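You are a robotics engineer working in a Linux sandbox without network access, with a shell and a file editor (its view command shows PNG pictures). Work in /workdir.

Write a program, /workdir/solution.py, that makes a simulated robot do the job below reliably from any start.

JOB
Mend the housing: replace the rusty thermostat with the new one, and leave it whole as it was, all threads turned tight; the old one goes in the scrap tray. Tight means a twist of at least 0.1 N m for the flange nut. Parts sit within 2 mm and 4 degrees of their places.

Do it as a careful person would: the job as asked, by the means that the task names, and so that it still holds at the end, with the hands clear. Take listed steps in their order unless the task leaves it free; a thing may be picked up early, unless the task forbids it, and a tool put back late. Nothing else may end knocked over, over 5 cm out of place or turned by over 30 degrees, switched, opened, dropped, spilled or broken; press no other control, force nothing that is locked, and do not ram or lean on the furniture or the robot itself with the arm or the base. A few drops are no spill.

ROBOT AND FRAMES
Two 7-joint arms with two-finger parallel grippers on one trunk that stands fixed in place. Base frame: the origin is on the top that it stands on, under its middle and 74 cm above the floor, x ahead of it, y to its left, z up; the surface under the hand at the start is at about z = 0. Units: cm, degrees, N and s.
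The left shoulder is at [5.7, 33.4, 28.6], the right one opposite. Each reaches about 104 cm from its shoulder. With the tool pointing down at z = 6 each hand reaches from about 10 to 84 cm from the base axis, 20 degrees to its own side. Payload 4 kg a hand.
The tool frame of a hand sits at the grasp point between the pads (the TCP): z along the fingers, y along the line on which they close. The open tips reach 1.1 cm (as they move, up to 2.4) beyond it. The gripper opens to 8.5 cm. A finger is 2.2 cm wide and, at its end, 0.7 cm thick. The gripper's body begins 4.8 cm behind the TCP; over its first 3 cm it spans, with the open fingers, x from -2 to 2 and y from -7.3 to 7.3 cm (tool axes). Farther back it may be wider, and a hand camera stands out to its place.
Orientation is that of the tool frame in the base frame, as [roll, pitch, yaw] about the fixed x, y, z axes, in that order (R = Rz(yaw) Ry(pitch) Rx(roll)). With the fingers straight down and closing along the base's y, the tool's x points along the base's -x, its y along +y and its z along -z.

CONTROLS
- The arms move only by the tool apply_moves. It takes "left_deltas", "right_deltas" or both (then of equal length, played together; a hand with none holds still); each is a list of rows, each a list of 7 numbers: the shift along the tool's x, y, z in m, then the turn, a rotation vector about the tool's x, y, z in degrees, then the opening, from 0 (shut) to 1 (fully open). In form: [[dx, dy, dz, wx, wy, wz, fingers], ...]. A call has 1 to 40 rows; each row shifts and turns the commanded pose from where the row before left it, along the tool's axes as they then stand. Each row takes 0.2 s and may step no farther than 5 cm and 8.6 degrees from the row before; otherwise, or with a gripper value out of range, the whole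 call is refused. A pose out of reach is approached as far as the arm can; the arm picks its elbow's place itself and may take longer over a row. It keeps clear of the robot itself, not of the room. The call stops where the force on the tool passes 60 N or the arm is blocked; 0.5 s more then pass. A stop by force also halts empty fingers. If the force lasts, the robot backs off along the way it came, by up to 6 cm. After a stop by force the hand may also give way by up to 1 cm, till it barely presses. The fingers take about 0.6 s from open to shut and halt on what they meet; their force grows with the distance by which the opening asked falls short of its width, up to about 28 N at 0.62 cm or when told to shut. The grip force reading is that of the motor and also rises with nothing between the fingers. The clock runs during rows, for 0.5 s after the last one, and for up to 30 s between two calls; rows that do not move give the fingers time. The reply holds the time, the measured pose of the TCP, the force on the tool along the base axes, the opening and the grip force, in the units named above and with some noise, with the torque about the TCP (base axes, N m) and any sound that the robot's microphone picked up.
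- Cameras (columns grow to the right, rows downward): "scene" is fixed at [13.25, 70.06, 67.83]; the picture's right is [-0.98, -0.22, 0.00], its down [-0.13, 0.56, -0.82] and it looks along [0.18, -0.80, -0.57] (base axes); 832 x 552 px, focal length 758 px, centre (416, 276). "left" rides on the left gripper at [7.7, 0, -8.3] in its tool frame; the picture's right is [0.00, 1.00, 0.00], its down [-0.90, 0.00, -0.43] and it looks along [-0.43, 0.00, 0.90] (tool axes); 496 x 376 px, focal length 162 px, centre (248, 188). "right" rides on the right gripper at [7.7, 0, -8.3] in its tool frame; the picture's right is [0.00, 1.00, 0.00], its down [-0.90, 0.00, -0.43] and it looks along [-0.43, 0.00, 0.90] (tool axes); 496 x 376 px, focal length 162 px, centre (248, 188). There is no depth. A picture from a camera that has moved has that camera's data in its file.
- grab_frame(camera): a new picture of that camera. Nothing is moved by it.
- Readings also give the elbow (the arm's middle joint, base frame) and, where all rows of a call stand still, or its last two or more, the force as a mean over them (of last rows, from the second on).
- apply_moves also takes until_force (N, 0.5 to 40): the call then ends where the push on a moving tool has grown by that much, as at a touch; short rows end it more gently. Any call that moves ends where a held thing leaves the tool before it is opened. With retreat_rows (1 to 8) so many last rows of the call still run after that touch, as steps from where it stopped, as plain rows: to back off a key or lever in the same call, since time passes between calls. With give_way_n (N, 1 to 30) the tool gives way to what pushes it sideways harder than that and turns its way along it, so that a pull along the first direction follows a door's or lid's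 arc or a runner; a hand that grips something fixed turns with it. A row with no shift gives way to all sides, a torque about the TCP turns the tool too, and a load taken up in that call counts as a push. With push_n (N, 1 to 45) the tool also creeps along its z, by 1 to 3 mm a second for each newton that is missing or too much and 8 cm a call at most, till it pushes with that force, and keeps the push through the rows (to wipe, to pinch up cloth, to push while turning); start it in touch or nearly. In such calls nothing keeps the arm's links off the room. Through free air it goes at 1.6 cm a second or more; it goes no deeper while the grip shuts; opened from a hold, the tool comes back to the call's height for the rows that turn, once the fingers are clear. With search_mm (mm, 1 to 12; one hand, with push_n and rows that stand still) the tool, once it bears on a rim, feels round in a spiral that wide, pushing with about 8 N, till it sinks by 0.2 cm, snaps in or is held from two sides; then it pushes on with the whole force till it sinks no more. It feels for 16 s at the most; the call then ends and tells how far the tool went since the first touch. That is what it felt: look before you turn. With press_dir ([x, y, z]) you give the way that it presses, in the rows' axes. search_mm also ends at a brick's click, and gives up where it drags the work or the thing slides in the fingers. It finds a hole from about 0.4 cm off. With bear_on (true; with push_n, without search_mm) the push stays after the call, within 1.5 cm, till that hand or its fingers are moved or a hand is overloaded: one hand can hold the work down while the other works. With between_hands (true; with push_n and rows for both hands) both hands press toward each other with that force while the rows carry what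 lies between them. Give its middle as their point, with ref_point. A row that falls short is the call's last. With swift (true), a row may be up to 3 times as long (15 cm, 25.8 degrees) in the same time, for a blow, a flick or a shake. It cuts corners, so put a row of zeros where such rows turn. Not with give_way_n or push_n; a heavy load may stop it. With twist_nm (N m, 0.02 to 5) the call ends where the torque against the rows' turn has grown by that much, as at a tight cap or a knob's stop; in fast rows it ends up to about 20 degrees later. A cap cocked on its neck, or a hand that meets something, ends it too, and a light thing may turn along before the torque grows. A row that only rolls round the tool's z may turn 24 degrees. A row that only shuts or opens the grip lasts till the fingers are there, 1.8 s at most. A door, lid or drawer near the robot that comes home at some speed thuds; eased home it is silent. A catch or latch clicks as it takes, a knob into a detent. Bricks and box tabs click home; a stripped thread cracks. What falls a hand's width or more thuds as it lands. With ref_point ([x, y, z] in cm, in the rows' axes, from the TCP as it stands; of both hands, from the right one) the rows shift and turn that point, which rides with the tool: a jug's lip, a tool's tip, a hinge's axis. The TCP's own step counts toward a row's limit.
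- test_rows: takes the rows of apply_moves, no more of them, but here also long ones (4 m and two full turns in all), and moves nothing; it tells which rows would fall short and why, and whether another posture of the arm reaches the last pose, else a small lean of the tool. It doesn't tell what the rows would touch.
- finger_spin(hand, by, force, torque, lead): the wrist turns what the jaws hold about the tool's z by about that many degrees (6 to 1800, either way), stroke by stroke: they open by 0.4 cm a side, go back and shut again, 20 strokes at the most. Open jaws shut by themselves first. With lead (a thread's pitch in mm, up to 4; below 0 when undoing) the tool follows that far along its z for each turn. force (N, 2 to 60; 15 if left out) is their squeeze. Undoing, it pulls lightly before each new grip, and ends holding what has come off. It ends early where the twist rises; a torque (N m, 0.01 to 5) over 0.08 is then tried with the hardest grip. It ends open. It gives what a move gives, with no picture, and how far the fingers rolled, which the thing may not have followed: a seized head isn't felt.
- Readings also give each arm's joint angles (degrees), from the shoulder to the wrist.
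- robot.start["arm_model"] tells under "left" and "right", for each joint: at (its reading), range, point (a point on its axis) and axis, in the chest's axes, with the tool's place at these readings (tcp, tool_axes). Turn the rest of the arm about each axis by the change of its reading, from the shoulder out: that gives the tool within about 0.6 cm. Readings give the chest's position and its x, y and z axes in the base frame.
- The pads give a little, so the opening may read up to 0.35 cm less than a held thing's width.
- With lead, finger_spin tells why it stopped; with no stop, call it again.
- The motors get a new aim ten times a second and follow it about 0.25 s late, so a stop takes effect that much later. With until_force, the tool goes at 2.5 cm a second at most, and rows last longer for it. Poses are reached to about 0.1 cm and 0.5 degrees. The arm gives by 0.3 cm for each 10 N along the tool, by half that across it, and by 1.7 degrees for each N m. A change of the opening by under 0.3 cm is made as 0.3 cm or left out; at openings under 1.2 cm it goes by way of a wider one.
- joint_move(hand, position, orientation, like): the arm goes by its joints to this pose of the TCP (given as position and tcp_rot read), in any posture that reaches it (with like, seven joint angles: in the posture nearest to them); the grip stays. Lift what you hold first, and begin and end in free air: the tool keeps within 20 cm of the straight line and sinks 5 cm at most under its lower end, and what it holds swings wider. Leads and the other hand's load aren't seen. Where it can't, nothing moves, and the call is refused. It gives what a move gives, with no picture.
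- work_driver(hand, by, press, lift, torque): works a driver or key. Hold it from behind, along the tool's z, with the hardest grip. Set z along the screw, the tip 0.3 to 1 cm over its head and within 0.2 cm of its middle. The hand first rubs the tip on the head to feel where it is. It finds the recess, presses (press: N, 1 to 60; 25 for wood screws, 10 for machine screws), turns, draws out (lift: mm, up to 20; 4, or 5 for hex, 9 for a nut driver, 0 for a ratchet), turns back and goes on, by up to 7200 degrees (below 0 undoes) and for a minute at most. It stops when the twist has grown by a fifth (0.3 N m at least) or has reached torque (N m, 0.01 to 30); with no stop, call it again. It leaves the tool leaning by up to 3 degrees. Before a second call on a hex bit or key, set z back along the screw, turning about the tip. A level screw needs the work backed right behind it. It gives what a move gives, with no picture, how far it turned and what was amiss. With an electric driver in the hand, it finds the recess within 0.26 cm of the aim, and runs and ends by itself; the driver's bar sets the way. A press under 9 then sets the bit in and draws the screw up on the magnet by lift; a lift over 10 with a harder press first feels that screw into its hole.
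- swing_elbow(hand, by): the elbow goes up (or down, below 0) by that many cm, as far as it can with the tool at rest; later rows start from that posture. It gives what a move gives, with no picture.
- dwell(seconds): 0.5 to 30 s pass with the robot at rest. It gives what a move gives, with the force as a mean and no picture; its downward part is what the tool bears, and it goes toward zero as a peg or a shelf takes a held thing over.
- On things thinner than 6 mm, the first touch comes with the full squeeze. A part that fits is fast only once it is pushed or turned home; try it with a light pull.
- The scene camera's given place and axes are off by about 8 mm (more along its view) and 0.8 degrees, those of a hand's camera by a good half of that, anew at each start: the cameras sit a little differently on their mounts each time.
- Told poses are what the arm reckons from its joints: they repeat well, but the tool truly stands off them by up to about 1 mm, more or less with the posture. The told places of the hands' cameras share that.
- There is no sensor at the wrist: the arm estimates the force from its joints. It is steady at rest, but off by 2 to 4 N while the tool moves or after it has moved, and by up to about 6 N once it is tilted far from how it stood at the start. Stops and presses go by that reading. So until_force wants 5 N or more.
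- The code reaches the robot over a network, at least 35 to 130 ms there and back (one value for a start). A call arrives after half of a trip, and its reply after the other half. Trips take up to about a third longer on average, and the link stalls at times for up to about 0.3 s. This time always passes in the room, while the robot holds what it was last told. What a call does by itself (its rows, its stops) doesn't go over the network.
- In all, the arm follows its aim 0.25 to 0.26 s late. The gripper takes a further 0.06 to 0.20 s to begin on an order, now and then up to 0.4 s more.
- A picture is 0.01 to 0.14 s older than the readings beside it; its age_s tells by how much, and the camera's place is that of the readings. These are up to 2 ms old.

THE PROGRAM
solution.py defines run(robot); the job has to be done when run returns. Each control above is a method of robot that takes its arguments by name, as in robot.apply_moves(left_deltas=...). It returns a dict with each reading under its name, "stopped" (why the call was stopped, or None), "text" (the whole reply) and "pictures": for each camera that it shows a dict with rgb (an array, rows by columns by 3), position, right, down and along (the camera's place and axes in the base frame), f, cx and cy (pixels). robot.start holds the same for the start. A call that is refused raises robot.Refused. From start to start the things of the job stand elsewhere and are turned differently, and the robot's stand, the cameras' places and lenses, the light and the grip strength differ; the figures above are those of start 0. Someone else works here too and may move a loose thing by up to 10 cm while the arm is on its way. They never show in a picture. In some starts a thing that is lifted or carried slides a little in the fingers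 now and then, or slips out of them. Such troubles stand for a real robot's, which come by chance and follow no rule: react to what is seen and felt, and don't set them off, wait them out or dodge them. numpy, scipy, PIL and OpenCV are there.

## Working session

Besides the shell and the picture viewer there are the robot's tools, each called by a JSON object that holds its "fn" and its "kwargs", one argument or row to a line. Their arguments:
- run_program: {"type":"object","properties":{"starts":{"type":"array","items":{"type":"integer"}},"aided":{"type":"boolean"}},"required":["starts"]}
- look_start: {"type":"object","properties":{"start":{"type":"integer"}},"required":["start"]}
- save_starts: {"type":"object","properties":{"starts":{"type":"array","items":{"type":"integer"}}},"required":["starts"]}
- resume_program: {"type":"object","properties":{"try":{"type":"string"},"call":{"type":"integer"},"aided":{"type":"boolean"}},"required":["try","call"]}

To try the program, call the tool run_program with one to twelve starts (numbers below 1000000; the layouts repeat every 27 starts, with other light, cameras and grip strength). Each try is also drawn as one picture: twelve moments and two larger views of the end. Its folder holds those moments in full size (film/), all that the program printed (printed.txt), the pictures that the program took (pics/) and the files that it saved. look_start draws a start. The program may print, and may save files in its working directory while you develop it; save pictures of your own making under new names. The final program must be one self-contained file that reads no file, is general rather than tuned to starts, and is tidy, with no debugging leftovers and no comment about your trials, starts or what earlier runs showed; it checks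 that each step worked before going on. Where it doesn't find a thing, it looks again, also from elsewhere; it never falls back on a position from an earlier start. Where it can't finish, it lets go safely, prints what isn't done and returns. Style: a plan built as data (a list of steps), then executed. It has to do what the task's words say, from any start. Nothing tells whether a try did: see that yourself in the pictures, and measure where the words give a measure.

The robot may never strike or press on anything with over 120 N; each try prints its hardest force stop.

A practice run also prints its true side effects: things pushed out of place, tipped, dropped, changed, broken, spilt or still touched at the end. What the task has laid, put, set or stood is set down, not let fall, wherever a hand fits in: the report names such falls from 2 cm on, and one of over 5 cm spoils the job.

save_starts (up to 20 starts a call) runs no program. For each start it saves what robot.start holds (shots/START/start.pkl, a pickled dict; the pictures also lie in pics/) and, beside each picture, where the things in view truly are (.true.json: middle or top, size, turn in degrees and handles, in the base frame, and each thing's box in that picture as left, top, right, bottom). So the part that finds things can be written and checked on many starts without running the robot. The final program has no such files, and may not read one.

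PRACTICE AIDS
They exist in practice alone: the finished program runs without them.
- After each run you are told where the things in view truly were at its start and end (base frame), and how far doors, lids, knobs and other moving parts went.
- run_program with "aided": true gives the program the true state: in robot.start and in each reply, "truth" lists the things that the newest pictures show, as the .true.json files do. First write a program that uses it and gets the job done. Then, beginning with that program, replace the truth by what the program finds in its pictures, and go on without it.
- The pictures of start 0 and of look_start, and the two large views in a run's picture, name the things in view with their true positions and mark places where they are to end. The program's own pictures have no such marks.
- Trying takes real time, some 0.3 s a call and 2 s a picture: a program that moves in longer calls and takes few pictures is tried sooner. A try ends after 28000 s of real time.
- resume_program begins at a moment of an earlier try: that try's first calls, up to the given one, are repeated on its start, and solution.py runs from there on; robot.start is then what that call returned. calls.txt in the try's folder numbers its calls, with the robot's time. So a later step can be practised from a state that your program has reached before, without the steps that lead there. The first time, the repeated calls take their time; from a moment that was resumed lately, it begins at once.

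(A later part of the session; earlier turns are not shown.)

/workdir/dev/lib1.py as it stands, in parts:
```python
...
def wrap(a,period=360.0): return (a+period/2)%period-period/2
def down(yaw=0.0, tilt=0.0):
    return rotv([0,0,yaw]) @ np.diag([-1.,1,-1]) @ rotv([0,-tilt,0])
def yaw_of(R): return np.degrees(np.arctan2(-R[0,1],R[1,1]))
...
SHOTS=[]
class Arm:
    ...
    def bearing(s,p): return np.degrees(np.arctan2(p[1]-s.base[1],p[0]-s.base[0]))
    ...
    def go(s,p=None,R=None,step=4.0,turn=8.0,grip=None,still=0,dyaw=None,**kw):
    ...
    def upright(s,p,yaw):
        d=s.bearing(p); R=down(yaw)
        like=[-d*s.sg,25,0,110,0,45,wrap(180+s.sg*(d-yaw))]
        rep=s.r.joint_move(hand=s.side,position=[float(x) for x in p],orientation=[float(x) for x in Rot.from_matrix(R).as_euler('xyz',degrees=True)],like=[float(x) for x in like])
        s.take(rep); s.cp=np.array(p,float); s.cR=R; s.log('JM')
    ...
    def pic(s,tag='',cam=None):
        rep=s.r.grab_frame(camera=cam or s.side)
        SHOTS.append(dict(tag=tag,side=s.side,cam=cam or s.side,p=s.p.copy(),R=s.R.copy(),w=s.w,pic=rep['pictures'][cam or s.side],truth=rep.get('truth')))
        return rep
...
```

```bash
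cd /workdir; P=$(ls -d runs/* | tail -1); echo $P; sed 's/j3,7 \[[^]]*\]//; s/\[5.4, 5.4, 4.6\]//; s/stopped in row.*hand).//' $P/printed.txt | cut -c1-140  | head -44; tail -1 $P/calls.txt; ls $P/pics/*.png | xargs -n1 basename | tr '\n' ' '
```

```text
runs/013_start0
r go [36.  6. 17.] p [36.02  6.05 16.9 ] yaw -90.1 tilt 0.3 F [ 0.1 -0.3 -2.3] Tz 0.0 w 1.21 27.8  t 352.1 
   T new thermostat [36.1, 5.9, 13.5] -90.0 0  [11.1, 15.8]
r go [36.4  6.  11.5] p [36.29  5.99 11.36] yaw -90.1 tilt 0.4 F [-2.1  0.8 -0.3] Tz 0.26 w 1.21 27.5  t 353.3 
   T new thermostat [36.3, 5.9, 8.0] -90.0 1  [5.7, 10.3]
r go [36.4  6.   9.8] p [36.26  6.03 10.81] yaw -90.2 tilt 0.4 F [-2.5 -1.1  1.6] Tz 0.14 w 1.21 28.4  t 356.1  the force on the tool change
   T new thermostat [36.3, 5.9, 7.4] -90.0 1  [5.1, 9.8]
r go [36.   6.  11.5] p [36.2   5.95 11.48] yaw -90.2 tilt 0.3 F [ 0.4 -0.5 -2. ] Tz 0.01 w 1.21 27.2  t 357.4 
r go [36.25  6.   11.5 ] p [36.27  6.04 11.56] yaw -90.1 tilt 0.4 F [-2.5  0.4  0.5] Tz -0.02 w 1.21 28.0  t 358.2 
   T new thermostat [36.3, 5.9, 8.2] -90.0 1  [5.8, 10.5]
r go [36.25  6.    9.8 ] p [36.3   6.   10.82] yaw -90.2 tilt 0.6 F [-1.4  0.1  2.8] Tz 0.11 w 1.21 28.1  t 361.0  the force on the tool cha
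   T new thermostat [36.3, 5.9, 7.4] -90.0 1  [5.1, 9.8]
r go [36.   6.  11.5] p [36.18  5.94 11.46] yaw -90.2 tilt 0.2 F [ 1.1 -0.5 -1. ] Tz -0.23 w 1.21 28.1  t 362.2 
r go [36.12  6.   11.5 ] p [36.23  5.95 11.49] yaw -90.2 tilt 0.2 F [ 0.7  0.1 -0.7] Tz -0.01 w 1.21 28.1  t 363.0 
   T new thermostat [36.3, 5.8, 8.1] -90.0 0  [5.8, 10.4]
r go [36.12  6.    9.8 ] p [36.16  6.02 10.7 ] yaw -90.2 tilt 0.1 F [-1.5  0.8  0.5] Tz -0.04 w 1.21 28.0  t 366.3  the force on the tool ch
   T new thermostat [36.2, 5.9, 7.3] -90.0 0  [5.0, 9.6]
r go [36.16  6.02 10.7 ] p [36.18  5.93 10.71] yaw -90.2 tilt 0.2 F [-0.6  1.   0.7] Tz -0.05 w 2.99 0.0  t 367.5 
r go [36.  6. 16.] p [36.09  5.9  15.97] yaw -90.3 tilt 0.1 F [-0.3  1.1 -0.1] Tz -0.15 w 2.99 0.0  t 368.5 
   T new thermostat [36.1, 6.0, 7.0] -91.0 0  [4.7, 9.3]
r go [36.  6. 22.] p [36.04  5.95 22.02] yaw -90.2 tilt 0.1 F [-0.1  0.9 -0.7] Tz -0.12 w 2.99 0.1  t 369.6 
r go [ 36. -22.  26.] p [ 36.12 -21.93  26.06] yaw -90.2 tilt 0.2 F [ 0.7 -1.1 -1.3] Tz -0.07 w 2.99 0.0  t 372.5 
l go [34. 33. 16.] p [33.97 33.05 15.99] yaw -179.9 tilt 0.2 F [1.2 1.1 1.4] Tz 0.04 w 5.12 0.0  t 374.6 
l go [33.98 33.03  6.7 ] p [33.91 33.17  6.71] yaw 180.0 tilt 0.1 F [ 2.5 -0.1  3.3] Tz -0.06 w 5.12 0.1  t 375.9 
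l go [33.98 33.03  6.7 ] p [33.92 33.15  6.73] yaw 180.0 tilt 0.1 F [3.  0.8 2.4] Tz -0.04 w 2.99 27.8  t 377.5 
l go [34. 33. 20.] p [33.91 33.09 20.14] yaw -180.0 tilt 0.1 F [1.2 1.4 2.7] Tz -0.21 w 2.99 28.0  t 379.5 
   T water outlet [32.8, 33.1, 17.4] -90.0 0 [11.8, 9.3, 8.1] [13.4, 21.5]
l go [36.  6. 20.] p [35.88  6.11 19.98] yaw -180.0 tilt 0.0 F [ 1.3  0.9 -0.6] Tz -0.09 w 2.99 27.9  t 382.3 
l go [36.35  6.   18.2 ] p [36.3   6.06 18.23] yaw 180.0 tilt 0.1 F [2.2 2.7 2.1] Tz 0.04 w 2.99 27.7  t 383.9 
   T water outlet [35.2, 6.1, 15.5] -90.0 0 [11.8, 9.3, 8.1] [11.5, 19.6]
l go [36.35  6.   15.5 ] p [36.28  6.06 17.54] yaw 180.0 tilt 0.1 F [1.2 0.5 0. ] Tz 0.07 w 2.99 27.8  t 386.2  the force on the tool change
   T water outlet [35.2, 6.1, 14.9] -90.0 0 [11.8, 9.3, 8.1] [10.8, 18.9]
l go [36.   6.  18.2] p [36.01  6.01 18.23] yaw 179.9 tilt 0.1 F [0.6 1.4 1.3] Tz -0.1 w 2.99 27.6  t 387.4 
l go [36.2  6.  18.2] p [36.21  6.   18.11] yaw 180.0 tilt 0.1 F [3.7 1.4 0.2] Tz 0.07 w 2.99 27.8  t 388.2 
   T water outlet [35.1, 6.0, 15.5] -90.0 0 [11.8, 9.3, 8.1] [11.4, 19.5]
l go [36.2  6.  15.5] p [36.09  5.98 17.35] yaw 179.9 tilt 0.2 F [-1.7  2.4  3.5] Tz -0.09 w 2.99 27.5  t 390.6  the force on the tool chang
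   T water outlet [35.0, 6.0, 14.7] -90.0 1 [11.8, 9.3, 8.1] [10.5, 18.8]
l go [36.   6.  18.2] p [36.17  6.08 18.15] yaw 179.9 tilt 0.1 F [1.4 0.5 0.3] Tz -0.14 w 2.99 27.6  t 391.9 
l go [36.1  6.  18.2] p [36.25  6.08 18.2 ] yaw 179.9 tilt 0.1 F [2.2 0.1 0.5] Tz -0.06 w 2.99 27.8  t 392.7 
   T water outlet [35.2, 6.1, 15.5] -90.0 1 [11.8, 9.3, 8.1] [11.4, 19.6]
l go [36.1  6.  15.5] p [36.22  6.   17.37] yaw 180.0 tilt 0.2 F [-0.5  2.1  1.2] Tz -0.03 w 2.99 27.4  t 395.0  the force on the tool chang
   T water outlet [35.1, 6.0, 14.7] -90.0 2 [11.8, 9.3, 8.1] [10.5, 18.9]
l go [36.   6.  13.5] p [35.99  6.05 14.36] yaw 179.9 tilt 0.1 F [-0.3  2.6  0.7] Tz 0.06 w 2.99 28.0  t 400.4  the force on the tool change
   T water outlet [34.9, 6.1, 11.7] -90.0 2 [11.8, 9.3, 8.1] [7.5, 16.0]
l go [35.99  6.05 14.36] p [36.01  6.04 14.34] yaw 179.9 tilt 0.1 F [1.  2.7 1.3] Tz 0.0 w 5.12 0.0  t 401.6 
219 416.4 s grab_frame
191_right.png 193_right.png 195_right.png 197_right.png 201_right.png 203_right.png 206_right.png 208_right.png 211_right.png 219_left.png 221_left.png 223_left.png 225_left.png 228_left.png 230_left.png 233_left.png 235_left.png 238_left.png 241_left.png 244_left.png 247_left.png 250_left.png 252_left.png 254_left.png 
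```

```bash
cd /workdir; cat > dev/e10.py <<'E'
def T(rep,name): return [t for t in rep['truth'] if t['name']==name and 'centre' in t]
def inhand(A,rep,name):
    t=T(rep,name)
    if not t: print('   unseen'); return
    t=t[0]; print('   IN',np.round(A.R.T@(np.array(t['centre'])-A.p),2),'dyaw %.0f'%wrap(t['yaw']-yaw_of(A.R),180),'tilt',t['tilt'],t['centre'],t['foot_top_z'])
def main(robot):
    L=Arm(robot,'left'); R=Arm(robot,'right')
    for c in ('left','right','scene'): SHOTS.append(dict(tag='start',side=c,cam=c,pic=robot.start['pictures'][c],truth=robot.start['truth']))
    h=np.mean([t['centre'] for t in T(robot.start,'flange nut')],0); h[2]=0
    park={L:[30,52,34],R:[30,-52,34]}
    R.go(R.p*[1,1,0]+[0,-3,36]); L.go(L.p*[1,1,0]+[0,3,36])
    R.upright([34,-25,34],180); L.upright([34,30,34],180)
    R.pic('over'); L.pic('over')
    for A,B in ((L,R),(R,L)):
        B.go(park[B],down(180))
        s=A.sg
        for dx,dy,z,yaw,tilt in [(0,0,30,180,0),(0,0,20,180,0),(0,0,20,235,0),(0,0,20,140,0),(0,0,20,90,0),(0,0,20,45,0),(0,-4,21,90,22),(0,4,21,90,-18),(-4,0,21,180,-18),(0,9,20,180,0),(0,-9,20,180,0)]:
            A.go(h+[dx,dy*s,z],down(yaw*s,tilt)); A.pic('cal')
        A.go(h+[0,0,32],down(180))
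        if A is L: A.go(park[A])
    t=T(R.pic('over'),'new thermostat')[0]; p=np.array(t['centre']); p[2]=0
    A,B=(L,R) if np.linalg.norm(p[:2]-L.base)>24 else (R,L)
    B.go(park[B])
    def pick():
        for k in range(3):
            t=T(A.pic('find'),'new thermostat')[0]; p=np.array(t['centre']); print(t)
            if t['tilt']>5: return False
            yaw=min([t['yaw'],t['yaw']+180],key=lambda y:abs(wrap(180+A.bearing(p)-y)))
            A.go([p[0],p[1],22],down(yaw),grip=0.35); A.go(p+[0,0,9]); t2=T(A.pic('new above'),'new thermostat')[0]
            if np.linalg.norm(t2['centre']-p)<0.3: break
            print('MOVED',p,t2['centre']); A.go([p[0],p[1],22])
        A.go(p+[0,0,3.45]); A.pic('new at'); A.go(grip=0,still=1); inhand(A,A.pic('new held'),'new thermostat'); return True
    A.go([A.cp[0],A.cp[1],32]); A.go([p[0]+4,p[1],32])
    pick(); home=A.cp.copy()
    k=0
    for rnd in range(3):
        for d in ([0,0,2],[0,0,14],None,[0,0,14],[0,0,3]):
            rep=A.go(h+[0,0,24] if d is None else home+d+[0,0,4*(d[2]>10)],step=3); inhand(A,rep,'new thermostat')
            if A.w<0.5: break
        if A.w<0.5:
            print('SLIP',rep['text'][-300:]); rep=robot.dwell(seconds=1); inhand(A,A.pic('fallen'),'new thermostat'); A.pic('fallen','scene'); A.go([A.p[0],A.p[1],24])
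            if not pick(): return
            home=A.cp.copy()
        else: A.pic('carried')
    A.go(home,step=0.5); A.go(grip=0.35); A.go(home+[0,0,15])
E
cat dev/lib1.py dev/e10.py > solution.py
```

```text
(no output)
```

{"fn": "run_program", "kwargs": {
  "starts": [1,2,3,6,7,9,10,13,16,18,21,26],
  "aided": true
}}

```text
start 1: the program ran to its end; ended at 125 s after 88 calls; force stops 0; side effects: none; picture: runs/014_start1/film.png
truly, at the start (base frame, cm): new thermostat middle [22.9, 22.5, 2.3], turned 118.0 degrees; water outlet middle [29.8, 11.0, 11.5], turned -90.0 degrees; flange nut middle [31.0, 15.8, 10.5], turned -90.0 degrees; flange nut middle [31.0, 6.2, 10.5], turned -90.0 degrees; scrap tray top [16.5, -6.2, 0.4], turned -62.0 degrees; leaflet middle [51.1, 6.5, 13.3], turned -95.0 degrees; scrap tray middle [16.5, -6.2, 1.5], turned -62.0 degrees
truly, at the end (base frame, cm): new thermostat middle [22.9, 22.5, 2.3], turned 118.0 degrees; water outlet middle [29.8, 11.0, 11.5], turned -90.0 degrees; flange nut middle [31.0, 15.8, 10.5], turned -90.0 degrees; flange nut middle [31.0, 6.2, 10.5], turned -90.0 degrees; scrap tray top [16.5, -6.2, 0.4], turned -62.0 degrees; leaflet middle [51.1, 6.5, 13.3], turned -95.0 degrees; scrap tray middle [16.5, -6.2, 1.5], turned -62.0 degrees
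 IN [-0.03  0.02  3.98] dyaw -0 tilt 1 [23.0, 22.5, 4.8] [2.5, 7.1]
r go [22.9  22.5   7.75] p [22.83 22.57  7.62] yaw -61.9 tilt 0.0 F [-0.9  0.5 -0.6] Tz 0.01 w 1.2 25.6 j3,7 [-47.6  16.6] t 103.3 
   IN [-0.09  0.03  4.02] dyaw -0 tilt 1 [22.9, 22.5, 3.6] [1.3, 5.9]
r go [22.9  22.5  23.75] p [22.8  22.57 23.69] yaw -62.0 tilt 0.0 F [-1.1  0.9 -1.2] Tz -0.15 w 1.2 25.7 j3,7 [-53.2  22.7] t 105.2 
   IN [-0.06 -0.03  3.99] dyaw 0 tilt 1 [22.8, 22.5, 19.7] [17.4, 22.0]
r go [31. 11. 24.] p [30.88 11.08 23.97] yaw -61.9 tilt 0.2 F [-0.6 -0.2 -0.1] Tz -0.09 w 1.2 25.3 j3,7 [-58.1  30.4] t 106.8 
   IN [-0.09 -0.02  3.97] dyaw -0 tilt 1 [30.9, 11.0, 20.0] [17.6, 22.3]
r go [22.9  22.5  23.75] p [22.79 22.58 23.68] yaw -62.0 tilt 0.0 F [ 0.3  0.2 -1.7] Tz -0.16 w 1.2 25.7 j3,7 [-52.3  23. ] t 108.5 
   IN [-0.08 -0.03  3.98] dyaw 0 tilt 1 [22.8, 22.5, 19.7] [17.3, 22.0]
r go [22.9  22.5   8.75] p [22.79 22.57  8.65] yaw -61.9 tilt 0.1 F [-0.5  0.4 -1.7] Tz -0.14 w 1.2 25.5 j3,7 [-49.1  16.3] t 110.2 
   IN [-0.07 -0.03  4.05] dyaw -0 tilt 1 [22.8, 22.5, 4.6] [2.3, 7.0]
r go [22.9  22.5   7.75] p [22.86 22.5   7.72] yaw -61.9 tilt 0.0 F [ 0.4  0.2 -1.3] Tz -0.12 w 1.2 25.5 j3,7 [-48.6  16.1] t 111.8 
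   IN [-0.02  0.04  4.02] dyaw -0 tilt 1 [22.9, 22.5, 3.7] [1.4, 6.0]
r go [22.9  22.5  23.75] p [22.79 22.6  23.66] yaw -61.9 tilt 0.0 F [-0.2  0.2 -0.4] Tz -0.07 w 1.2 25.6 j3,7 [-53.2  22.7] t 114.4 
   IN [-0.09 -0.04  3.96] dyaw -0 tilt 1 [22.8, 22.5, 19.7] [17.4, 22.0]
r go [31. 11. 24.] p [30.89 11.07 23.98] yaw -61.9 tilt 0.2 F [-1.5  0.2 -0.9] Tz -0.21 w 1.2 25.9 j3,7 [-58.   30.5] t 116.0 
   IN [-0.08 -0.02  3.98] dyaw -0 tilt 1 [30.9, 11.0, 20.0] [17.7, 22.3]
r go [22.9  22.5  23.75] p [22.83 22.54 23.81] yaw -61.9 tilt 0.1 F [-0.8 -0.4 -1.1] Tz -0.15 w 1.2 25.7 j3,7 [-52.2  23.2] t 118.4 
   IN [-0.08  0.04  4.01] dyaw -0 tilt 1 [22.9, 22.5, 19.8] [17.5, 22.1]
r go [22.9  22.5   8.75] p [22.83 22.49  8.75] yaw -61.9 tilt 0.0 F [-0.9 -1.   0.2] Tz -0.02 w 1.2 26.1 j3,7 [-48.1  17. ] t 120.0 
   IN [-0.02  0.07  4.05] dyaw -0 tilt 1 [22.9, 22.5, 4.7] [2.4, 7.1]
r go [22.9  22.5   5.75] p [22.8  22.58  6.3 ] yaw -62.0 tilt 0.1 F [-1.2 -1.9  8.7] Tz -0.11 w 1.2 25.9 j3,7 [-47.8  15.5] t 122.0 
r go [22.9  22.5   5.75] p [22.8  22.56  6.29] yaw -61.9 tilt 0.0 F [-0.2  0.3  0.9] Tz -0.09 w 3.04 0.0 j3,7 [-47.9  15.6] t 123.4 
r go [22.9  22.5  20.75] p [22.83 22.5  20.8 ] yaw -61.9 tilt 0.1 F [-1.   0.9 -0.5] Tz -0.13 w 3.04 0.0 j3,7 [-52.6  21.4] t 125.0

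start 2: the program ran to its end; ended at 124 s after 88 calls; force stops 0; side effects: none; picture: runs/014_start2/film.png
truly, at the start (base frame, cm): new thermostat middle [14.3, 18.4, 2.3], turned 171.0 degrees; water outlet middle [24.8, 1.0, 11.5], turned -90.0 degrees; flange nut middle [26.0, 5.8, 10.5], turned -90.0 degrees; flange nut middle [26.0, -3.8, 10.5], turned -90.0 degrees; scrap tray top [22.4, -27.3, 0.4], turned -111.0 degrees; leaflet middle [52.0, 11.0, 13.3], turned -71.0 degrees; scrap tray middle [22.4, -27.3, 1.5], turned -111.0 degrees
truly, at the end (base frame, cm): new thermostat middle [14.3, 18.5, 2.3], turned 171.0 degrees; water outlet middle [24.8, 1.0, 11.5], turned -90.0 degrees; flange nut middle [26.0, 5.8, 10.5], turned -90.0 degrees; flange nut middle [26.0, -3.8, 10.5], turned -90.0 degrees; scrap tray top [22.4, -27.3, 0.4], turned -111.0 degrees; leaflet middle [52.0, 11.0, 13.3], turned -71.0 degrees
1.8 
   IN [0.02 0.02 3.42] dyaw 0 tilt 0 [14.3, 18.4, 5.3] [3.0, 7.6]
r go [14.3  18.4   7.75] p [14.24 18.38  7.68] yaw 171.0 tilt 0.1 F [-0.7  0.9  0.5] Tz -0.08 w 1.22 34.5 j3,7 [ -28.6 -110.6] t 102.7 
   IN [0.07 0.06 3.38] dyaw 0 tilt 0 [14.3, 18.3, 4.3] [1.9, 6.6]
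r go [14.3  18.4  23.75] p [14.22 18.36 23.77] yaw 170.9 tilt 0.1 F [-0.2 -0.8 -2.6] Tz -0.16 w 1.22 35.0 j3,7 [ -33.3 -104.9] t 104.7 
   IN [0.08 0.04 3.37] dyaw 0 tilt 0 [14.3, 18.3, 20.4] [18.0, 22.7]
r go [26.  1. 24.] p [25.98  1.15 24.05] yaw 171.0 tilt 0.1 F [-1.3 -1.8  0.7] Tz -0.14 w 1.22 34.9 j3,7 [-36.  -81.6] t 107.4 
   IN [0.02 0.04 3.45] dyaw 0 tilt 0 [26.0, 1.1, 20.6] [18.3, 22.9]
r go [14.3  18.4  23.75] p [14.23 18.52 23.7 ] yaw 171.0 tilt 0.1 F [-1.   0.1 -0.5] Tz -0.12 w 1.22 34.6 j3,7 [ -33.8 -105.1] t 109.6 
   IN [0.07 0.   3.4 ] dyaw 0 tilt 0 [14.3, 18.5, 20.3] [18.0, 22.6]
r go [14.3  18.4   8.75] p [14.27 18.53  8.74] yaw 170.9 tilt 0.2 F [-2.4 -1.4 -2.1] Tz -0.07 w 1.22 35.1 j3,7 [ -29.1 -110.3] t 111.2 
   IN [0.02 0.02 3.44] dyaw 0 tilt 0 [14.3, 18.5, 5.3] [3.0, 7.6]
r go [14.3  18.4   7.75] p [14.26 18.45  7.77] yaw 171.0 tilt 0.2 F [-1.6 -0.9 -0.7] Tz -0.27 w 1.22 34.7 j3,7 [ -28.6 -110.6] t 112.2 
   IN [0.04 0.04 3.47] dyaw 0 tilt 0 [14.3, 18.4, 4.3] [2.0, 6.7]
r go [14.3  18.4  23.75] p [14.27 18.48 23.77] yaw 171.0 tilt 0.1 F [ 0.6 -1.8 -2.5] Tz -0.21 w 1.22 35.1 j3,7 [ -34.9 -105.6] t 114.0 
   IN [0.04 0.07 3.47] dyaw 0 tilt 0 [14.3, 18.4, 20.3] [18.0, 22.7]
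r go [26.  1. 24.] p [25.95  1.1  24.04] yaw 171.0 tilt 0.2 F [-2.   1.  -0.2] Tz -0.1 w 1.22 34.8 j3,7 [-37.8 -82.3] t 116.0 
   IN [ 0.04 -0.01  3.44] dyaw 0 tilt 0 [26.0, 1.1, 20.6] [18.3, 22.9]
r go [14.3  18.4  23.75] p [14.24 18.5  23.69] yaw 170.9 tilt 0.3 F [-0.3  0.3  0.6] Tz -0.35 w 1.22 34.9 j3,7 [ -33.5 -105.1] t 118.0 
   IN [ 0.05 -0.02  3.39] dyaw 0 tilt 0 [14.3, 18.5, 20.3] [18.0, 22.6]
r go [14.3  18.4   8.75] p [14.23 18.47  8.69] yaw 171.0 tilt 0.1 F [-0.9  0.1 -0.1] Tz -0.06 w 1.22 34.6 j3,7 [ -30.4 -111.1] t 119.6 
   IN [0.07 0.05 3.39] dyaw 0 tilt 0 [14.3, 18.4, 5.3] [3.0, 7.6]
r go [14.3  18.4   5.75] p [14.25 18.5   5.73] yaw 170.9 tilt 0.2 F [-0.2 -0.3 -0.2] Tz -0.02 w 1.22 35.1 j3,7 [ -28.7 -112.1] t 121.5 
r go [14.3  18.4   5.75] p [14.24 18.51  5.72] yaw 170.9 tilt 0.2 F [-0.2 -0.4  0.4] Tz -0.02 w 3.0 0.1 j3,7 [ -28.7 -112.1] t 122.7 
r go [14.3  18.4  20.75] p [14.25 18.49 20.76] yaw 171.0 tilt 0.1 F [ 0.6 -0.7  0.5] Tz -0.23 w 3.0 0.0 j3,7 [ -33.8 -106.4] t 124.3

start 3: the program crashed; ended at 84 s after 61 calls; force stops 0; side effects: none; picture: runs/014_start3/film.png
truly, at the start (base frame, cm): new thermostat middle [13.8, 24.1, 2.3], turned 107.0 degrees; water outlet middle [34.8, 6.0, 11.5], turned -90.0 degrees; flange nut middle [36.0, 10.8, 10.5], turned -90.0 degrees; flange nut middle [36.0, 1.2, 10.5], turned -90.0 degrees; scrap tray top [20.6, -17.3, 0.4], turned -56.0 degrees; scrap tray middle [20.6, -17.3, 1.5], turned -56.0 degrees; leaflet middle [59.4, 6.5, 13.3], turned -99.0 degrees
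truly, at the end (base frame, cm): new thermostat middle [13.8, 24.1, 2.3], turned 107.0 degrees; water outlet middle [34.8, 6.0, 11.5], turned -90.0 degrees; flange nut middle [36.0, 10.8, 10.5], turned -90.0 degrees; flange nut middle [36.0, 1.2, 10.5], turned -90.0 degrees; scrap tray top [20.6, -17.3, 0.4], turned -56.0 degrees
.2 F [ 1.8  0.3 -0.5] Tz 0.08 w 8.51 0.1 j3,7 [-30.  -26.9] t 63.4 
r go [36.  6. 20.] p [36.01  6.03 19.94] yaw -90.1 tilt 0.1 F [ 1.4  0.5 -1.2] Tz 0.1 w 8.51 0.1 j3,7 [-43.3  15.5] t 65.6 
r go [36.  6. 20.] p [35.96  6.1  19.93] yaw -44.8 tilt 0.2 F [ 1.5  0.1 -1.2] Tz -0.11 w 8.51 0.0 j3,7 [-53.7  54.7] t 67.4 
r go [36. 10. 21.] p [36.05 10.04 21.  ] yaw -90.3 tilt 21.9 F [ 0.5 -0.3 -0.6] Tz 0.01 w 8.51 0.1 j3,7 [-34.1  14.9] t 69.8 
r go [36.  2. 21.] p [36.06  2.03 20.99] yaw -90.0 tilt 17.8 F [ 0.5  1.2 -1.9] Tz 0.02 w 8.51 0.0 j3,7 [-56.5  26.9] t 71.5 
r go [32.  6. 21.] p [32.    6.1  20.97] yaw 180.0 tilt 18.1 F [ 1.5  0.3 -1.5] Tz -0.01 w 8.51 0.1 j3,7 [-15.8 -86.4] t 74.6 
r go [36. -3. 20.] p [35.97 -2.89 19.96] yaw -179.9 tilt 0.4 F [ 0.4  2.3 -0.7] Tz 0.11 w 8.51 0.0 j3,7 [-22.8 -55. ] t 75.8 
r go [36. 15. 20.] p [36.01 15.06 19.94] yaw 180.0 tilt 0.3 F [ 0.4 -0.7 -1.4] Tz 0.13 w 8.51 0.1 j3,7 [-19.7 -67.3] t 77.4 
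r go [36.  6. 32.] p [35.97  6.04 32.01] yaw -180.0 tilt 0.2 F [ 0.6  1.  -2.5] Tz 0.08 w 8.51 0.2 j3,7 [-21.1 -59.9] t 78.8 
l go [30. 52. 34.] p [30.03 51.93 34.06] yaw 179.8 tilt 0.1 F [ 1.  -2.4 -0.6] Tz -0.09 w 8.51 0.1 j3,7 [26.5 37.9] t 79.6 
r go [36.  6. 32.] p [36.    6.11 31.93] yaw 180.0 tilt 0.1 F [ 0.1  0.8 -2.6] Tz 0.01 w 8.51 0.0 j3,7 [-21. -60.] t 80.4 
r go [17.8 24.1 32. ] p [17.79 24.21 31.96] yaw 180.0 tilt 0.4 F [ 1.1  0.1 -1. ] Tz 0.1 w 8.51 0.1 j3,7 [-21.6 -85.6] t 82.3 
{'name': 'new thermostat', 'centre': [13.8, 24.1, 2.3], 'size': [5.4, 5.4, 4.6], 'yaw': 107.0, 'tilt': 0, 'foot_top_z': [0.0, 4.6]}
r go [13.8 24.1 22. ] p [16.31 24.18 28.16] yaw -138.8 tilt 0.1 F [ 0.2  0.7 -0.6] Tz -0.11 w 2.95 0.1 j3,7 [-29.5 -49.6] t 84.2 
Traceback (most recent call last):
  File "solution.py", line 80, in run
    try: main(robot)
         ~~~~^^^^^^^
  File "solution.py", line 115, in main
    pick(); home=A.cp.copy()
    ~~~~^^
  File "solution.py", line 110, in pick
    A.go([p[0],p[1],22],down(yaw),grip=0.35); A.go(p+[0,0,9]); t2=T(A.pic('new above'),'new thermostat')[0]
    ~~~~^^^^^^^^^^^^^^^^^^^^^^^^^^^^^^^^^^^^
  File "solution.py", line 54, in go
    elif np.linalg.norm(s.p-p)>0.8: raise RuntimeError('short')
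                                    ^^^^^^^^^^^^^^^^^^^^^^^^^^^
RuntimeError: short

start 6: the program ran to its end; ended at 134 s after 95 calls; force stops 0; side effects: none; picture: runs/014_start6/film.png
truly, at the start (base frame, cm): new thermostat middle [27.6, 16.7, 2.3], turned -65.0 degrees; water outlet middle [34.8, 1.0, 11.5], turned -90.0 degrees; flange nut middle [36.0, 5.8, 10.5], turned -90.0 degrees; flange nut middle [36.0, -3.8, 10.5], turned -90.0 degrees; scrap tray top [25.2, -12.8, 0.4], turned -74.0 degrees; leaflet middle [55.6, -12.7, 13.3], turned -96.0 degrees; scrap tray middle [25.2, -12.8, 1.5], turned -74.0 degrees
truly, at the end (base frame, cm): new thermostat middle [34.7, 16.6, 2.3], turned -64.0 degrees; water outlet middle [34.8, 1.0, 11.5], turned -90.0 degrees; flange nut middle [36.0, 5.8, 10.5], turned -90.0 degrees; flange nut middle [36.0, -3.8, 10.5], turned -90.0 degrees; scrap tray top [25.2, -12.8, 0.4], turned -74.0 degrees; scrap tray middle [25.2, -12.8, 1.5], turned -74.0 degrees; leaflet middle [55.6, -12.7, 13.3], turned -96.0 degrees
Tz 0.04 w 1.2 21.9 j3,7 [-7.6 25.2] t 111.8 
   IN [0.05 0.01 3.36] dyaw 0 tilt 0 [34.7, 16.5, 2.3] [0.0, 4.6]
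l go [34.6  16.5   7.75] p [34.72 16.53  7.69] yaw 115.9 tilt 0.0 F [ 0.6 -0.6 -1.2] Tz -0.17 w 1.2 21.9 j3,7 [-8.8 25.9] t 113.0 
   IN [0.02 0.03 3.29] dyaw 0 tilt 0 [34.7, 16.5, 4.4] [2.0, 6.7]
l go [34.6  16.5  23.75] p [34.68 16.52 23.78] yaw 115.9 tilt 0.0 F [ 1.   1.  -1.9] Tz -0.05 w 1.2 21.6 j3,7 [-12.7  32. ] t 115.0 
   IN [ 0.03 -0.01  3.38] dyaw 0 tilt 0 [34.7, 16.5, 20.4] [18.1, 22.7]
l go [36.  1. 24.] p [36.03  1.03 23.91] yaw 115.8 tilt 0.1 F [2.2 1.3 0. ] Tz 0.08 w 1.2 21.8 j3,7 [-16.7  10.9] t 116.8 
   IN [0.02 0.04 3.31] dyaw 0 tilt 0 [36.0, 1.0, 20.6] [18.2, 22.9]
l go [34.6  16.5  23.75] p [34.63 16.6  23.77] yaw 115.9 tilt 0.0 F [ 1.4  1.2 -1.3] Tz -0.13 w 1.2 21.8 j3,7 [-13.7  31.9] t 118.7 
   IN [-0.01  0.03  3.37] dyaw 0 tilt 0 [34.6, 16.6, 20.4] [18.1, 22.8]
l go [34.6  16.5   8.75] p [34.63 16.54  8.66] yaw 115.9 tilt 0.0 F [-1.   0.4  1.1] Tz 0.34 w 1.2 22.4 j3,7 [-10.8  24.9] t 120.3 
   IN [0.02 0.04 3.36] dyaw 0 tilt 0 [34.6, 16.5, 5.3] [3.0, 7.6]
l go [34.6  16.5   7.75] p [34.69 16.51  7.72] yaw 115.8 tilt 0.0 F [ 2.2 -1.1  0. ] Tz 0.3 w 1.2 21.9 j3,7 [-10.3  24.4] t 121.5 
   IN [ 0.01 -0.    3.32] dyaw 0 tilt 0 [34.7, 16.5, 4.4] [2.0, 6.7]
l go [34.6  16.5  23.75] p [34.61 16.58 23.77] yaw 115.9 tilt 0.1 F [ 2.7  0.1 -0.5] Tz -0.04 w 1.2 21.6 j3,7 [-14.8  31.6] t 123.3 
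   IN [-0.02  0.    3.37] dyaw 0 tilt 0 [34.6, 16.6, 20.4] [18.1, 22.7]
l go [36.  1. 24.] p [36.12  1.07 23.99] yaw 115.9 tilt 0.0 F [ 0.9  2.  -0.7] Tz 0.05 w 1.2 21.8 j3,7 [-16.4  11.3] t 125.3 
   IN [-0.04  0.    3.39] dyaw 0 tilt 0 [36.1, 1.1, 20.6] [18.3, 22.9]
l go [34.6  16.5  23.75] p [34.71 16.57 23.75] yaw 116.0 tilt 0.0 F [ 1.4 -1.3 -1. ] Tz 0.01 w 1.2 21.4 j3,7 [-13.3  32. ] t 127.1 
   IN [0.06 0.04 3.35] dyaw 0 tilt 0 [34.7, 16.5, 20.4] [18.1, 22.7]
l go [34.6  16.5   8.75] p [34.68 16.55  8.68] yaw 115.9 tilt 0.0 F [ 1.2 -0.5 -0.8] Tz 0.25 w 1.2 21.3 j3,7 [-10.6  25.3] t 128.8 
   IN [0.05 0.   3.38] dyaw 0 tilt 0 [34.7, 16.5, 5.3] [3.0, 7.7]
l go [34.6  16.5   5.75] p [34.69 16.57  5.78] yaw 115.9 tilt 0.1 F [ 1.3 -2.2 -1.1] Tz 0.23 w 1.2 22.0 j3,7 [-8.9 23.7] t 130.8 
l go [34.6  16.5   5.75] p [34.71 16.57  5.76] yaw 115.9 tilt 0.0 F [ 1.4 -2.  -0.7] Tz 0.17 w 3.04 0.0 j3,7 [-8.9 23.7] t 132.0 
l go [34.6  16.5  20.75] p [34.64 16.57 20.82] yaw 115.9 tilt 0.1 F [-1.6 -1.3 -0.5] Tz 0.05 w 3.04 0.1 j3,7 [-14.6  30.6] t 133.5

start 7: the program ran to its end; ended at 125 s after 88 calls; force stops 0; side effects: none; picture: runs/014_start7/film.png
truly, at the start (base frame, cm): new thermostat middle [30.4, 31.2, 2.3], turned -151.0 degrees; water outlet middle [29.8, 11.0, 11.5], turned -90.0 degrees; flange nut middle [31.0, 15.8, 10.5], turned -90.0 degrees; flange nut middle [31.0, 6.2, 10.5], turned -90.0 degrees; scrap tray top [36.0, -9.9, 0.4], turned -127.0 degrees; scrap tray middle [36.0, -9.9, 1.5], turned -127.0 degrees; leaflet middle [59.2, 17.7, 13.3], turned -88.0 degrees
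truly, at the end (base frame, cm): new thermostat middle [30.3, 31.2, 2.3], turned -151.0 degrees; water outlet middle [29.8, 11.0, 11.5], turned -90.0 degrees; flange nut middle [31.0, 15.8, 10.5], turned -90.0 degrees; flange nut middle [31.0, 6.2, 10.5], turned -90.0 degrees; scrap tray top [36.0, -9.9, 0.4], turned -127.0 degrees; leaflet middle [59.2, 17.7, 13.3], turned -88.0 degrees
.0 
   IN [-0.14 -0.12  3.46] dyaw 0 tilt 1 [30.3, 31.1, 5.3] [3.0, 7.7]
l go [30.4  31.2   7.75] p [30.41 31.2   7.68] yaw -151.0 tilt 0.1 F [-0.3 -1.  -0.9] Tz 0.04 w 1.2 27.8 j3,7 [-35.4 -70.6] t 102.8 
   IN [-0.09 -0.05  3.38] dyaw 0 tilt 1 [30.3, 31.2, 4.3] [1.9, 6.6]
l go [30.4  31.2  23.75] p [30.36 31.1  23.78] yaw -151.1 tilt 0.0 F [-0.2 -0.8 -1.9] Tz -0.05 w 1.2 27.9 j3,7 [-54.9 -25.8] t 104.6 
   IN [-0.14 -0.08  3.48] dyaw 0 tilt 1 [30.2, 31.1, 20.3] [18.0, 22.7]
l go [31. 11. 24.] p [31.02 11.06 24.07] yaw -151.0 tilt 0.1 F [ 0.  -1.  -0.8] Tz -0.17 w 1.2 27.8 j3,7 [-61.1 -87.9] t 107.3 
   IN [-0.08 -0.09  3.47] dyaw 0 tilt 1 [30.9, 11.1, 20.6] [18.3, 23.0]
l go [30.4  31.2  23.75] p [30.44 31.11 23.76] yaw -151.0 tilt 0.0 F [ 0.7  0.2 -0.8] Tz -0.1 w 1.2 27.6 j3,7 [-50.4 -27.1] t 110.0 
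   IN [-0.13 -0.06  3.46] dyaw 0 tilt 1 [30.3, 31.1, 20.3] [18.0, 22.7]
l go [30.4  31.2   8.75] p [30.37 31.21  8.74] yaw -151.0 tilt 0.1 F [ 0.6 -0.7 -0.3] Tz -0.07 w 1.2 28.0 j3,7 [-38.3 -67.4] t 112.3 
   IN [-0.15 -0.07  3.44] dyaw 0 tilt 1 [30.2, 31.2, 5.3] [2.9, 7.7]
l go [30.4  31.2   7.75] p [30.34 31.24  7.75] yaw -151.0 tilt 0.1 F [-0.3  1.   1.1] Tz 0.05 w 1.2 27.4 j3,7 [-35.2 -70. ] t 113.1 
   IN [-0.14 -0.03  3.45] dyaw 0 tilt 1 [30.2, 31.2, 4.3] [1.9, 6.7]
l go [30.4  31.2  23.75] p [30.39 31.19 23.79] yaw -151.0 tilt 0.0 F [ 0.2 -0.3 -2.3] Tz 0.0 w 1.2 28.2 j3,7 [-53.8 -25.9] t 114.9 
   IN [-0.16 -0.1   3.39] dyaw 0 tilt 1 [30.2, 31.2, 20.4] [18.0, 22.7]
l go [31. 11. 24.] p [30.98 10.91 24.03] yaw -151.1 tilt 0.1 F [-0.4  0.2 -1.3] Tz 0.06 w 1.2 28.1 j3,7 [-60.7 -88.2] t 116.8 
   IN [-0.07 -0.02  3.43] dyaw 0 tilt 1 [30.9, 10.9, 20.6] [18.2, 22.9]
l go [30.4  31.2  23.75] p [30.34 31.26 23.82] yaw -151.0 tilt 0.0 F [ 0.3 -1.4 -0.5] Tz -0.17 w 1.2 28.1 j3,7 [-49.3 -26.6] t 119.0 
   IN [-0.15 -0.02  3.42] dyaw 0 tilt 1 [30.2, 31.2, 20.4] [18.0, 22.7]
l go [30.4  31.2   8.75] p [30.39 31.23  8.81] yaw -151.0 tilt 0.1 F [ 0.3 -0.5 -0.1] Tz 0.02 w 1.2 28.2 j3,7 [-38.6 -67. ] t 120.5 
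   IN [-0.09 -0.02  3.41] dyaw 0 tilt 1 [30.3, 31.2, 5.4] [3.0, 7.7]
l go [30.4  31.2   5.75] p [30.4  31.21  5.8 ] yaw -151.1 tilt 0.1 F [ 1.  -2.2 -0.2] Tz 0.22 w 1.2 28.2 j3,7 [-28.2 -75.1] t 122.3 
l go [30.4  31.2   5.75] p [30.39 31.21  5.81] yaw -151.1 tilt 0.1 F [ 0.9 -2.2  0.4] Tz 0.23 w 3.0 0.1 j3,7 [-28.2 -75.1] t 123.3 
l go [30.4  31.2  20.75] p [30.41 31.28 20.77] yaw -151.0 tilt 0.1 F [-0.7 -0.4 -1. ] Tz -0.24 w 3.0 0.1 j3,7 [-56.1 -32.6] t 124.6

start 9: the program crashed; ended at 90 s after 57 calls; force stops 0; side effects: none; picture: runs/014_start9/film.png
truly, at the start (base frame, cm): new thermostat middle [27.9, 15.4, 2.3], turned 175.0 degrees; water outlet middle [34.8, 16.0, 11.5], turned -90.0 degrees; flange nut middle [36.0, 20.8, 10.5], turned -90.0 degrees; flange nut middle [36.0, 11.2, 10.5], turned -90.0 degrees; scrap tray top [17.2, -1.7, 0.4], turned -70.0 degrees; scrap tray middle [17.2, -1.7, 1.5], turned -70.0 degrees; leaflet middle [65.6, 22.5, 13.3], turned -90.0 degrees
truly, at the end (base frame, cm): new thermostat middle [27.9, 15.4, 2.3], turned 175.0 degrees; water outlet middle [34.8, 16.0, 11.5], turned -90.0 degrees; flange nut middle [36.0, 20.8, 10.5], turned -90.0 degrees; flange nut middle [36.0, 11.2, 10.5], turned -90.0 degrees; scrap tray top [17.2, -1.7, 0.4], turned -70.0 degrees
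 j3,7 [-96.6  -3.1] t 46.8 
l go [30. 52. 34.] p [30.09 51.93 34.05] yaw 179.9 tilt 0.1 F [-0.7 -0.5  0.4] Tz -0.04 w 8.52 0.2 j3,7 [-40.1  38.3] t 50.1 
l go [30. 52. 34.] p [29.97 52.05 34.03] yaw 180.0 tilt 0.1 F [-0.7 -0.5  0.4] Tz 0.01 w 8.52 0.0 j3,7 [-39.9  38.6] t 51.7 
r go [36. 16. 30.] p [35.99 16.21 30.01] yaw -180.0 tilt 0.2 F [ 0.7  1.1 -0.7] Tz 0.14 w 8.52 0.0 j3,7 [ -8.2 -61.5] t 56.1 
r go [36. 16. 20.] p [36.02 16.11 20.09] yaw -180.0 tilt 0.1 F [ 0.1 -0.5 -0.5] Tz 0.14 w 8.52 0.1 j3,7 [ -7.9 -62.2] t 58.1 
r go [36. 16. 20.] p [35.95 15.96 19.97] yaw 125.1 tilt 0.2 F [0.2 1.4 0.1] Tz 0.0 w 8.52 0.0 j3,7 [   5.5 -110.9] t 61.2 
r go [36. 16. 20.] p [35.95 15.99 20.01] yaw -139.8 tilt 0.1 F [-0.2  0.5 -0.6] Tz 0.12 w 8.52 0.0 j3,7 [-16.7 -26. ] t 64.4 
r go [36. 16. 20.] p [35.96 15.99 20.01] yaw -90.0 tilt 0.1 F [ 1.1  1.3 -0.9] Tz 0.18 w 8.52 0.0 j3,7 [-27.9  18.5] t 66.5 
r go [36. 16. 20.] p [35.88 16.   20.13] yaw -44.9 tilt 0.1 F [0.7 1.8 0.7] Tz 0.11 w 8.52 0.1 j3,7 [-39.6  58.1] t 69.2 
r go [36. 20. 21.] p [35.89 19.61 20.99] yaw -87.3 tilt 20.5 F [ 1.1  0.5 -2.3] Tz 0.07 w 8.52 0.1 j3,7 [10.9 32.6] t 72.7 
r go [36. 12. 21.] p [36.2  11.69 20.68] yaw -87.6 tilt 19.4 F [-0.5  0.9 -1.3] Tz 0.08 w 8.52 0.1 j3,7 [ 1.2 56.2] t 75.7 
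r go [32. 16. 21.] p [32.07 15.46 20.72] yaw -177.7 tilt 18.4 F [-0.6  0.4 -0.7] Tz -0.05 w 8.52 0.2 j3,7 [ 42.7 -54.6] t 78.8 
r go [36.  7. 20.] p [36.47  6.68 19.5 ] yaw -177.3 tilt 2.0 F [-1.1  1.2 -1.1] Tz 0.14 w 8.52 0.0 j3,7 [ 34.9 -30.9] t 80.3 
r go [36. 25. 20.] p [35.65 24.69 20.07] yaw -177.3 tilt 1.4 F [ 0.2  1.9 -0.3] Tz 0.1 w 8.52 0.0 j3,7 [ 30.8 -48.5] t 82.8 
r go [36. 16. 32.] p [36.03 15.41 31.72] yaw -177.3 tilt 1.4 F [0.9 2.7 0.5] Tz 0.02 w 8.52 0.0 j3,7 [ 34.1 -42.9] t 85.1 
r go [ 30. -52.  34.] p [ 33.18 -52.85  31.93] yaw -177.3 tilt 1.4 F [-1.2  0.3 -1.5] Tz 0.26 w 8.52 0.0 j3,7 [95.4 22.6] t 90.2 
Traceback (most recent call last):
  File "solution.py", line 80, in run
    try: main(robot)
         ~~~~^^^^^^^
  File "solution.py", line 104, in main
    B.go(park[B])
    ~~~~^^^^^^^^^
  File "solution.py", line 54, in go
    elif np.linalg.norm(s.p-p)>0.8: raise RuntimeError('short')
                                    ^^^^^^^^^^^^^^^^^^^^^^^^^^^
RuntimeError: short

start 10: the program ran to its end; ended at 122 s after 89 calls; force stops 0; side effects: none; picture: runs/014_start10/film.png
truly, at the start (base frame, cm): new thermostat middle [17.2, 29.0, 2.3], turned 18.0 degrees; water outlet middle [24.8, 11.0, 11.5], turned -90.0 degrees; flange nut middle [26.0, 15.8, 10.5], turned -90.0 degrees; flange nut middle [26.0, 6.2, 10.5], turned -90.0 degrees; scrap tray top [29.5, -16.9, 0.4], turned -115.0 degrees; leaflet middle [54.2, -1.3, 13.3], turned -93.0 degrees; scrap tray middle [29.5, -16.9, 1.5], turned -115.0 degrees; rust loosener can middle [65.2, -31.0, 11.0], turned -95.0 degrees
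truly, at the end (base frame, cm): new thermostat middle [15.6, 33.8, 2.4], turned 16.0 degrees; water outlet middle [24.8, 11.0, 11.5], turned -90.0 degrees; flange nut middle [26.0, 15.8, 10.5], turned -90.0 degrees; flange nut middle [26.0, 6.2, 10.5], turned -90.0 degrees; scrap tray top [29.5, -16.9, 0.4], turned -115.0 degrees
.   0.  -1.6] Tz -0.29 w 1.2 35.7 j3,7 [-41.6 -75.7] t 101.8 
   IN [-0.1   0.05  3.91] dyaw -0 tilt 1 [17.1, 28.9, 19.9] [17.6, 22.3]
r go [26. 11. 24.] p [26.   11.12 24.06] yaw -162.0 tilt 0.1 F [-0.5 -0.4 -1.5] Tz -0.06 w 1.2 36.3 j3,7 [-49. -70.] t 104.6 
   IN [-0.1  -0.02  3.86] dyaw 0 tilt 1 [25.9, 11.1, 20.2] [17.8, 22.6]
r go [17.2  29.   23.75] p [17.27 29.01 23.89] yaw -162.0 tilt 0.0 F [-0.8 -0.2 -1.5] Tz -0.05 w 1.2 36.0 j3,7 [-41.7 -75.7] t 107.3 
   IN [-0.16 -0.04  3.89] dyaw 0 tilt 1 [17.1, 29.0, 20.0] [17.7, 22.4]
r go [17.2  29.    8.75] p [17.25 29.01  8.82] yaw -162.0 tilt 0.1 F [ 0.1  0.1 -1.4] Tz -0.11 w 1.2 35.4 j3,7 [-39.5 -81.1] t 109.6 
   IN [-0.04 -0.01  3.82] dyaw -0 tilt 1 [17.2, 29.0, 5.0] [2.6, 7.3]
r go [17.2  29.    7.75] p [17.25 29.04  7.83] yaw -162.0 tilt 0.1 F [ 0.2  0.5 -1.3] Tz 0.07 w 1.2 35.7 j3,7 [-39.2 -81.3] t 110.5 
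   IN [-0.15 -0.01  3.83] dyaw -0 tilt 1 [17.1, 29.0, 4.0] [1.6, 6.3]
r go [17.2  29.   23.75] p [17.17 29.03 23.86] yaw -161.9 tilt 0.1 F [-0.4  0.  -0.8] Tz -0.07 w 1.2 35.8 j3,7 [-41.  -75.5] t 112.2 
   IN [-0.07 -0.    4.36] dyaw -0 tilt 1 [17.1, 29.0, 19.5] [17.1, 21.8]
r go [26. 11. 24.] p [25.95 11.03 24.16] yaw -162.0 tilt 0.1 F [ 0.1 -0.3 -2. ] Tz -0.24 w 1.2 36.5 j3,7 [-48.8 -69.9] t 114.4 
   IN [-0.06  0.01  4.36] dyaw 0 tilt 1 [25.9, 11.0, 19.8] [17.5, 22.2]
r go [17.2  29.   23.75] p [17.17 29.04 23.77] yaw -161.9 tilt 0.1 F [ 0.3  0.5 -1.9] Tz 0.07 w 1.2 36.0 j3,7 [-41.3 -75.7] t 116.5 
   IN [-0.17 -0.02  4.37] dyaw -0 tilt 1 [17.0, 29.0, 19.4] [17.1, 21.8]
r go [17.2  29.    8.75] p [17.27 29.08 10.47] yaw -162.0 tilt 0.1 F [-0.4  0.2 -2.2] Tz -0.16 w 0.0 29.1 j3,7 [-39.5 -80.4] t 118.0 stopped in row 5 (right hand): the held thing left the tool; the commanded pose is now the
   IN [-0.13 -5.02  8.06] dyaw -2 tilt 66 [15.6, 33.8, 2.4] [-1.1, 5.9]
SLIP right_elbow: [22.2, -0.7, 50.1]
right joints allow a turn about the tool's z of: [110.0, -30.0]
chest position: [-0.01, -0.0, 28.59]
chest axes: [[1.0, 0.0, 0.0], [0.0, 1.0, 0.0], [0.0, 0.0, 1.0]]
stopped in row 5 (right hand): the held thing left the tool; the commanded pose is now the measured one
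   IN [-0.13 -5.02  8.06] dyaw -2 tilt 66 [15.6, 33.8, 2.4] [-1.1, 5.9]
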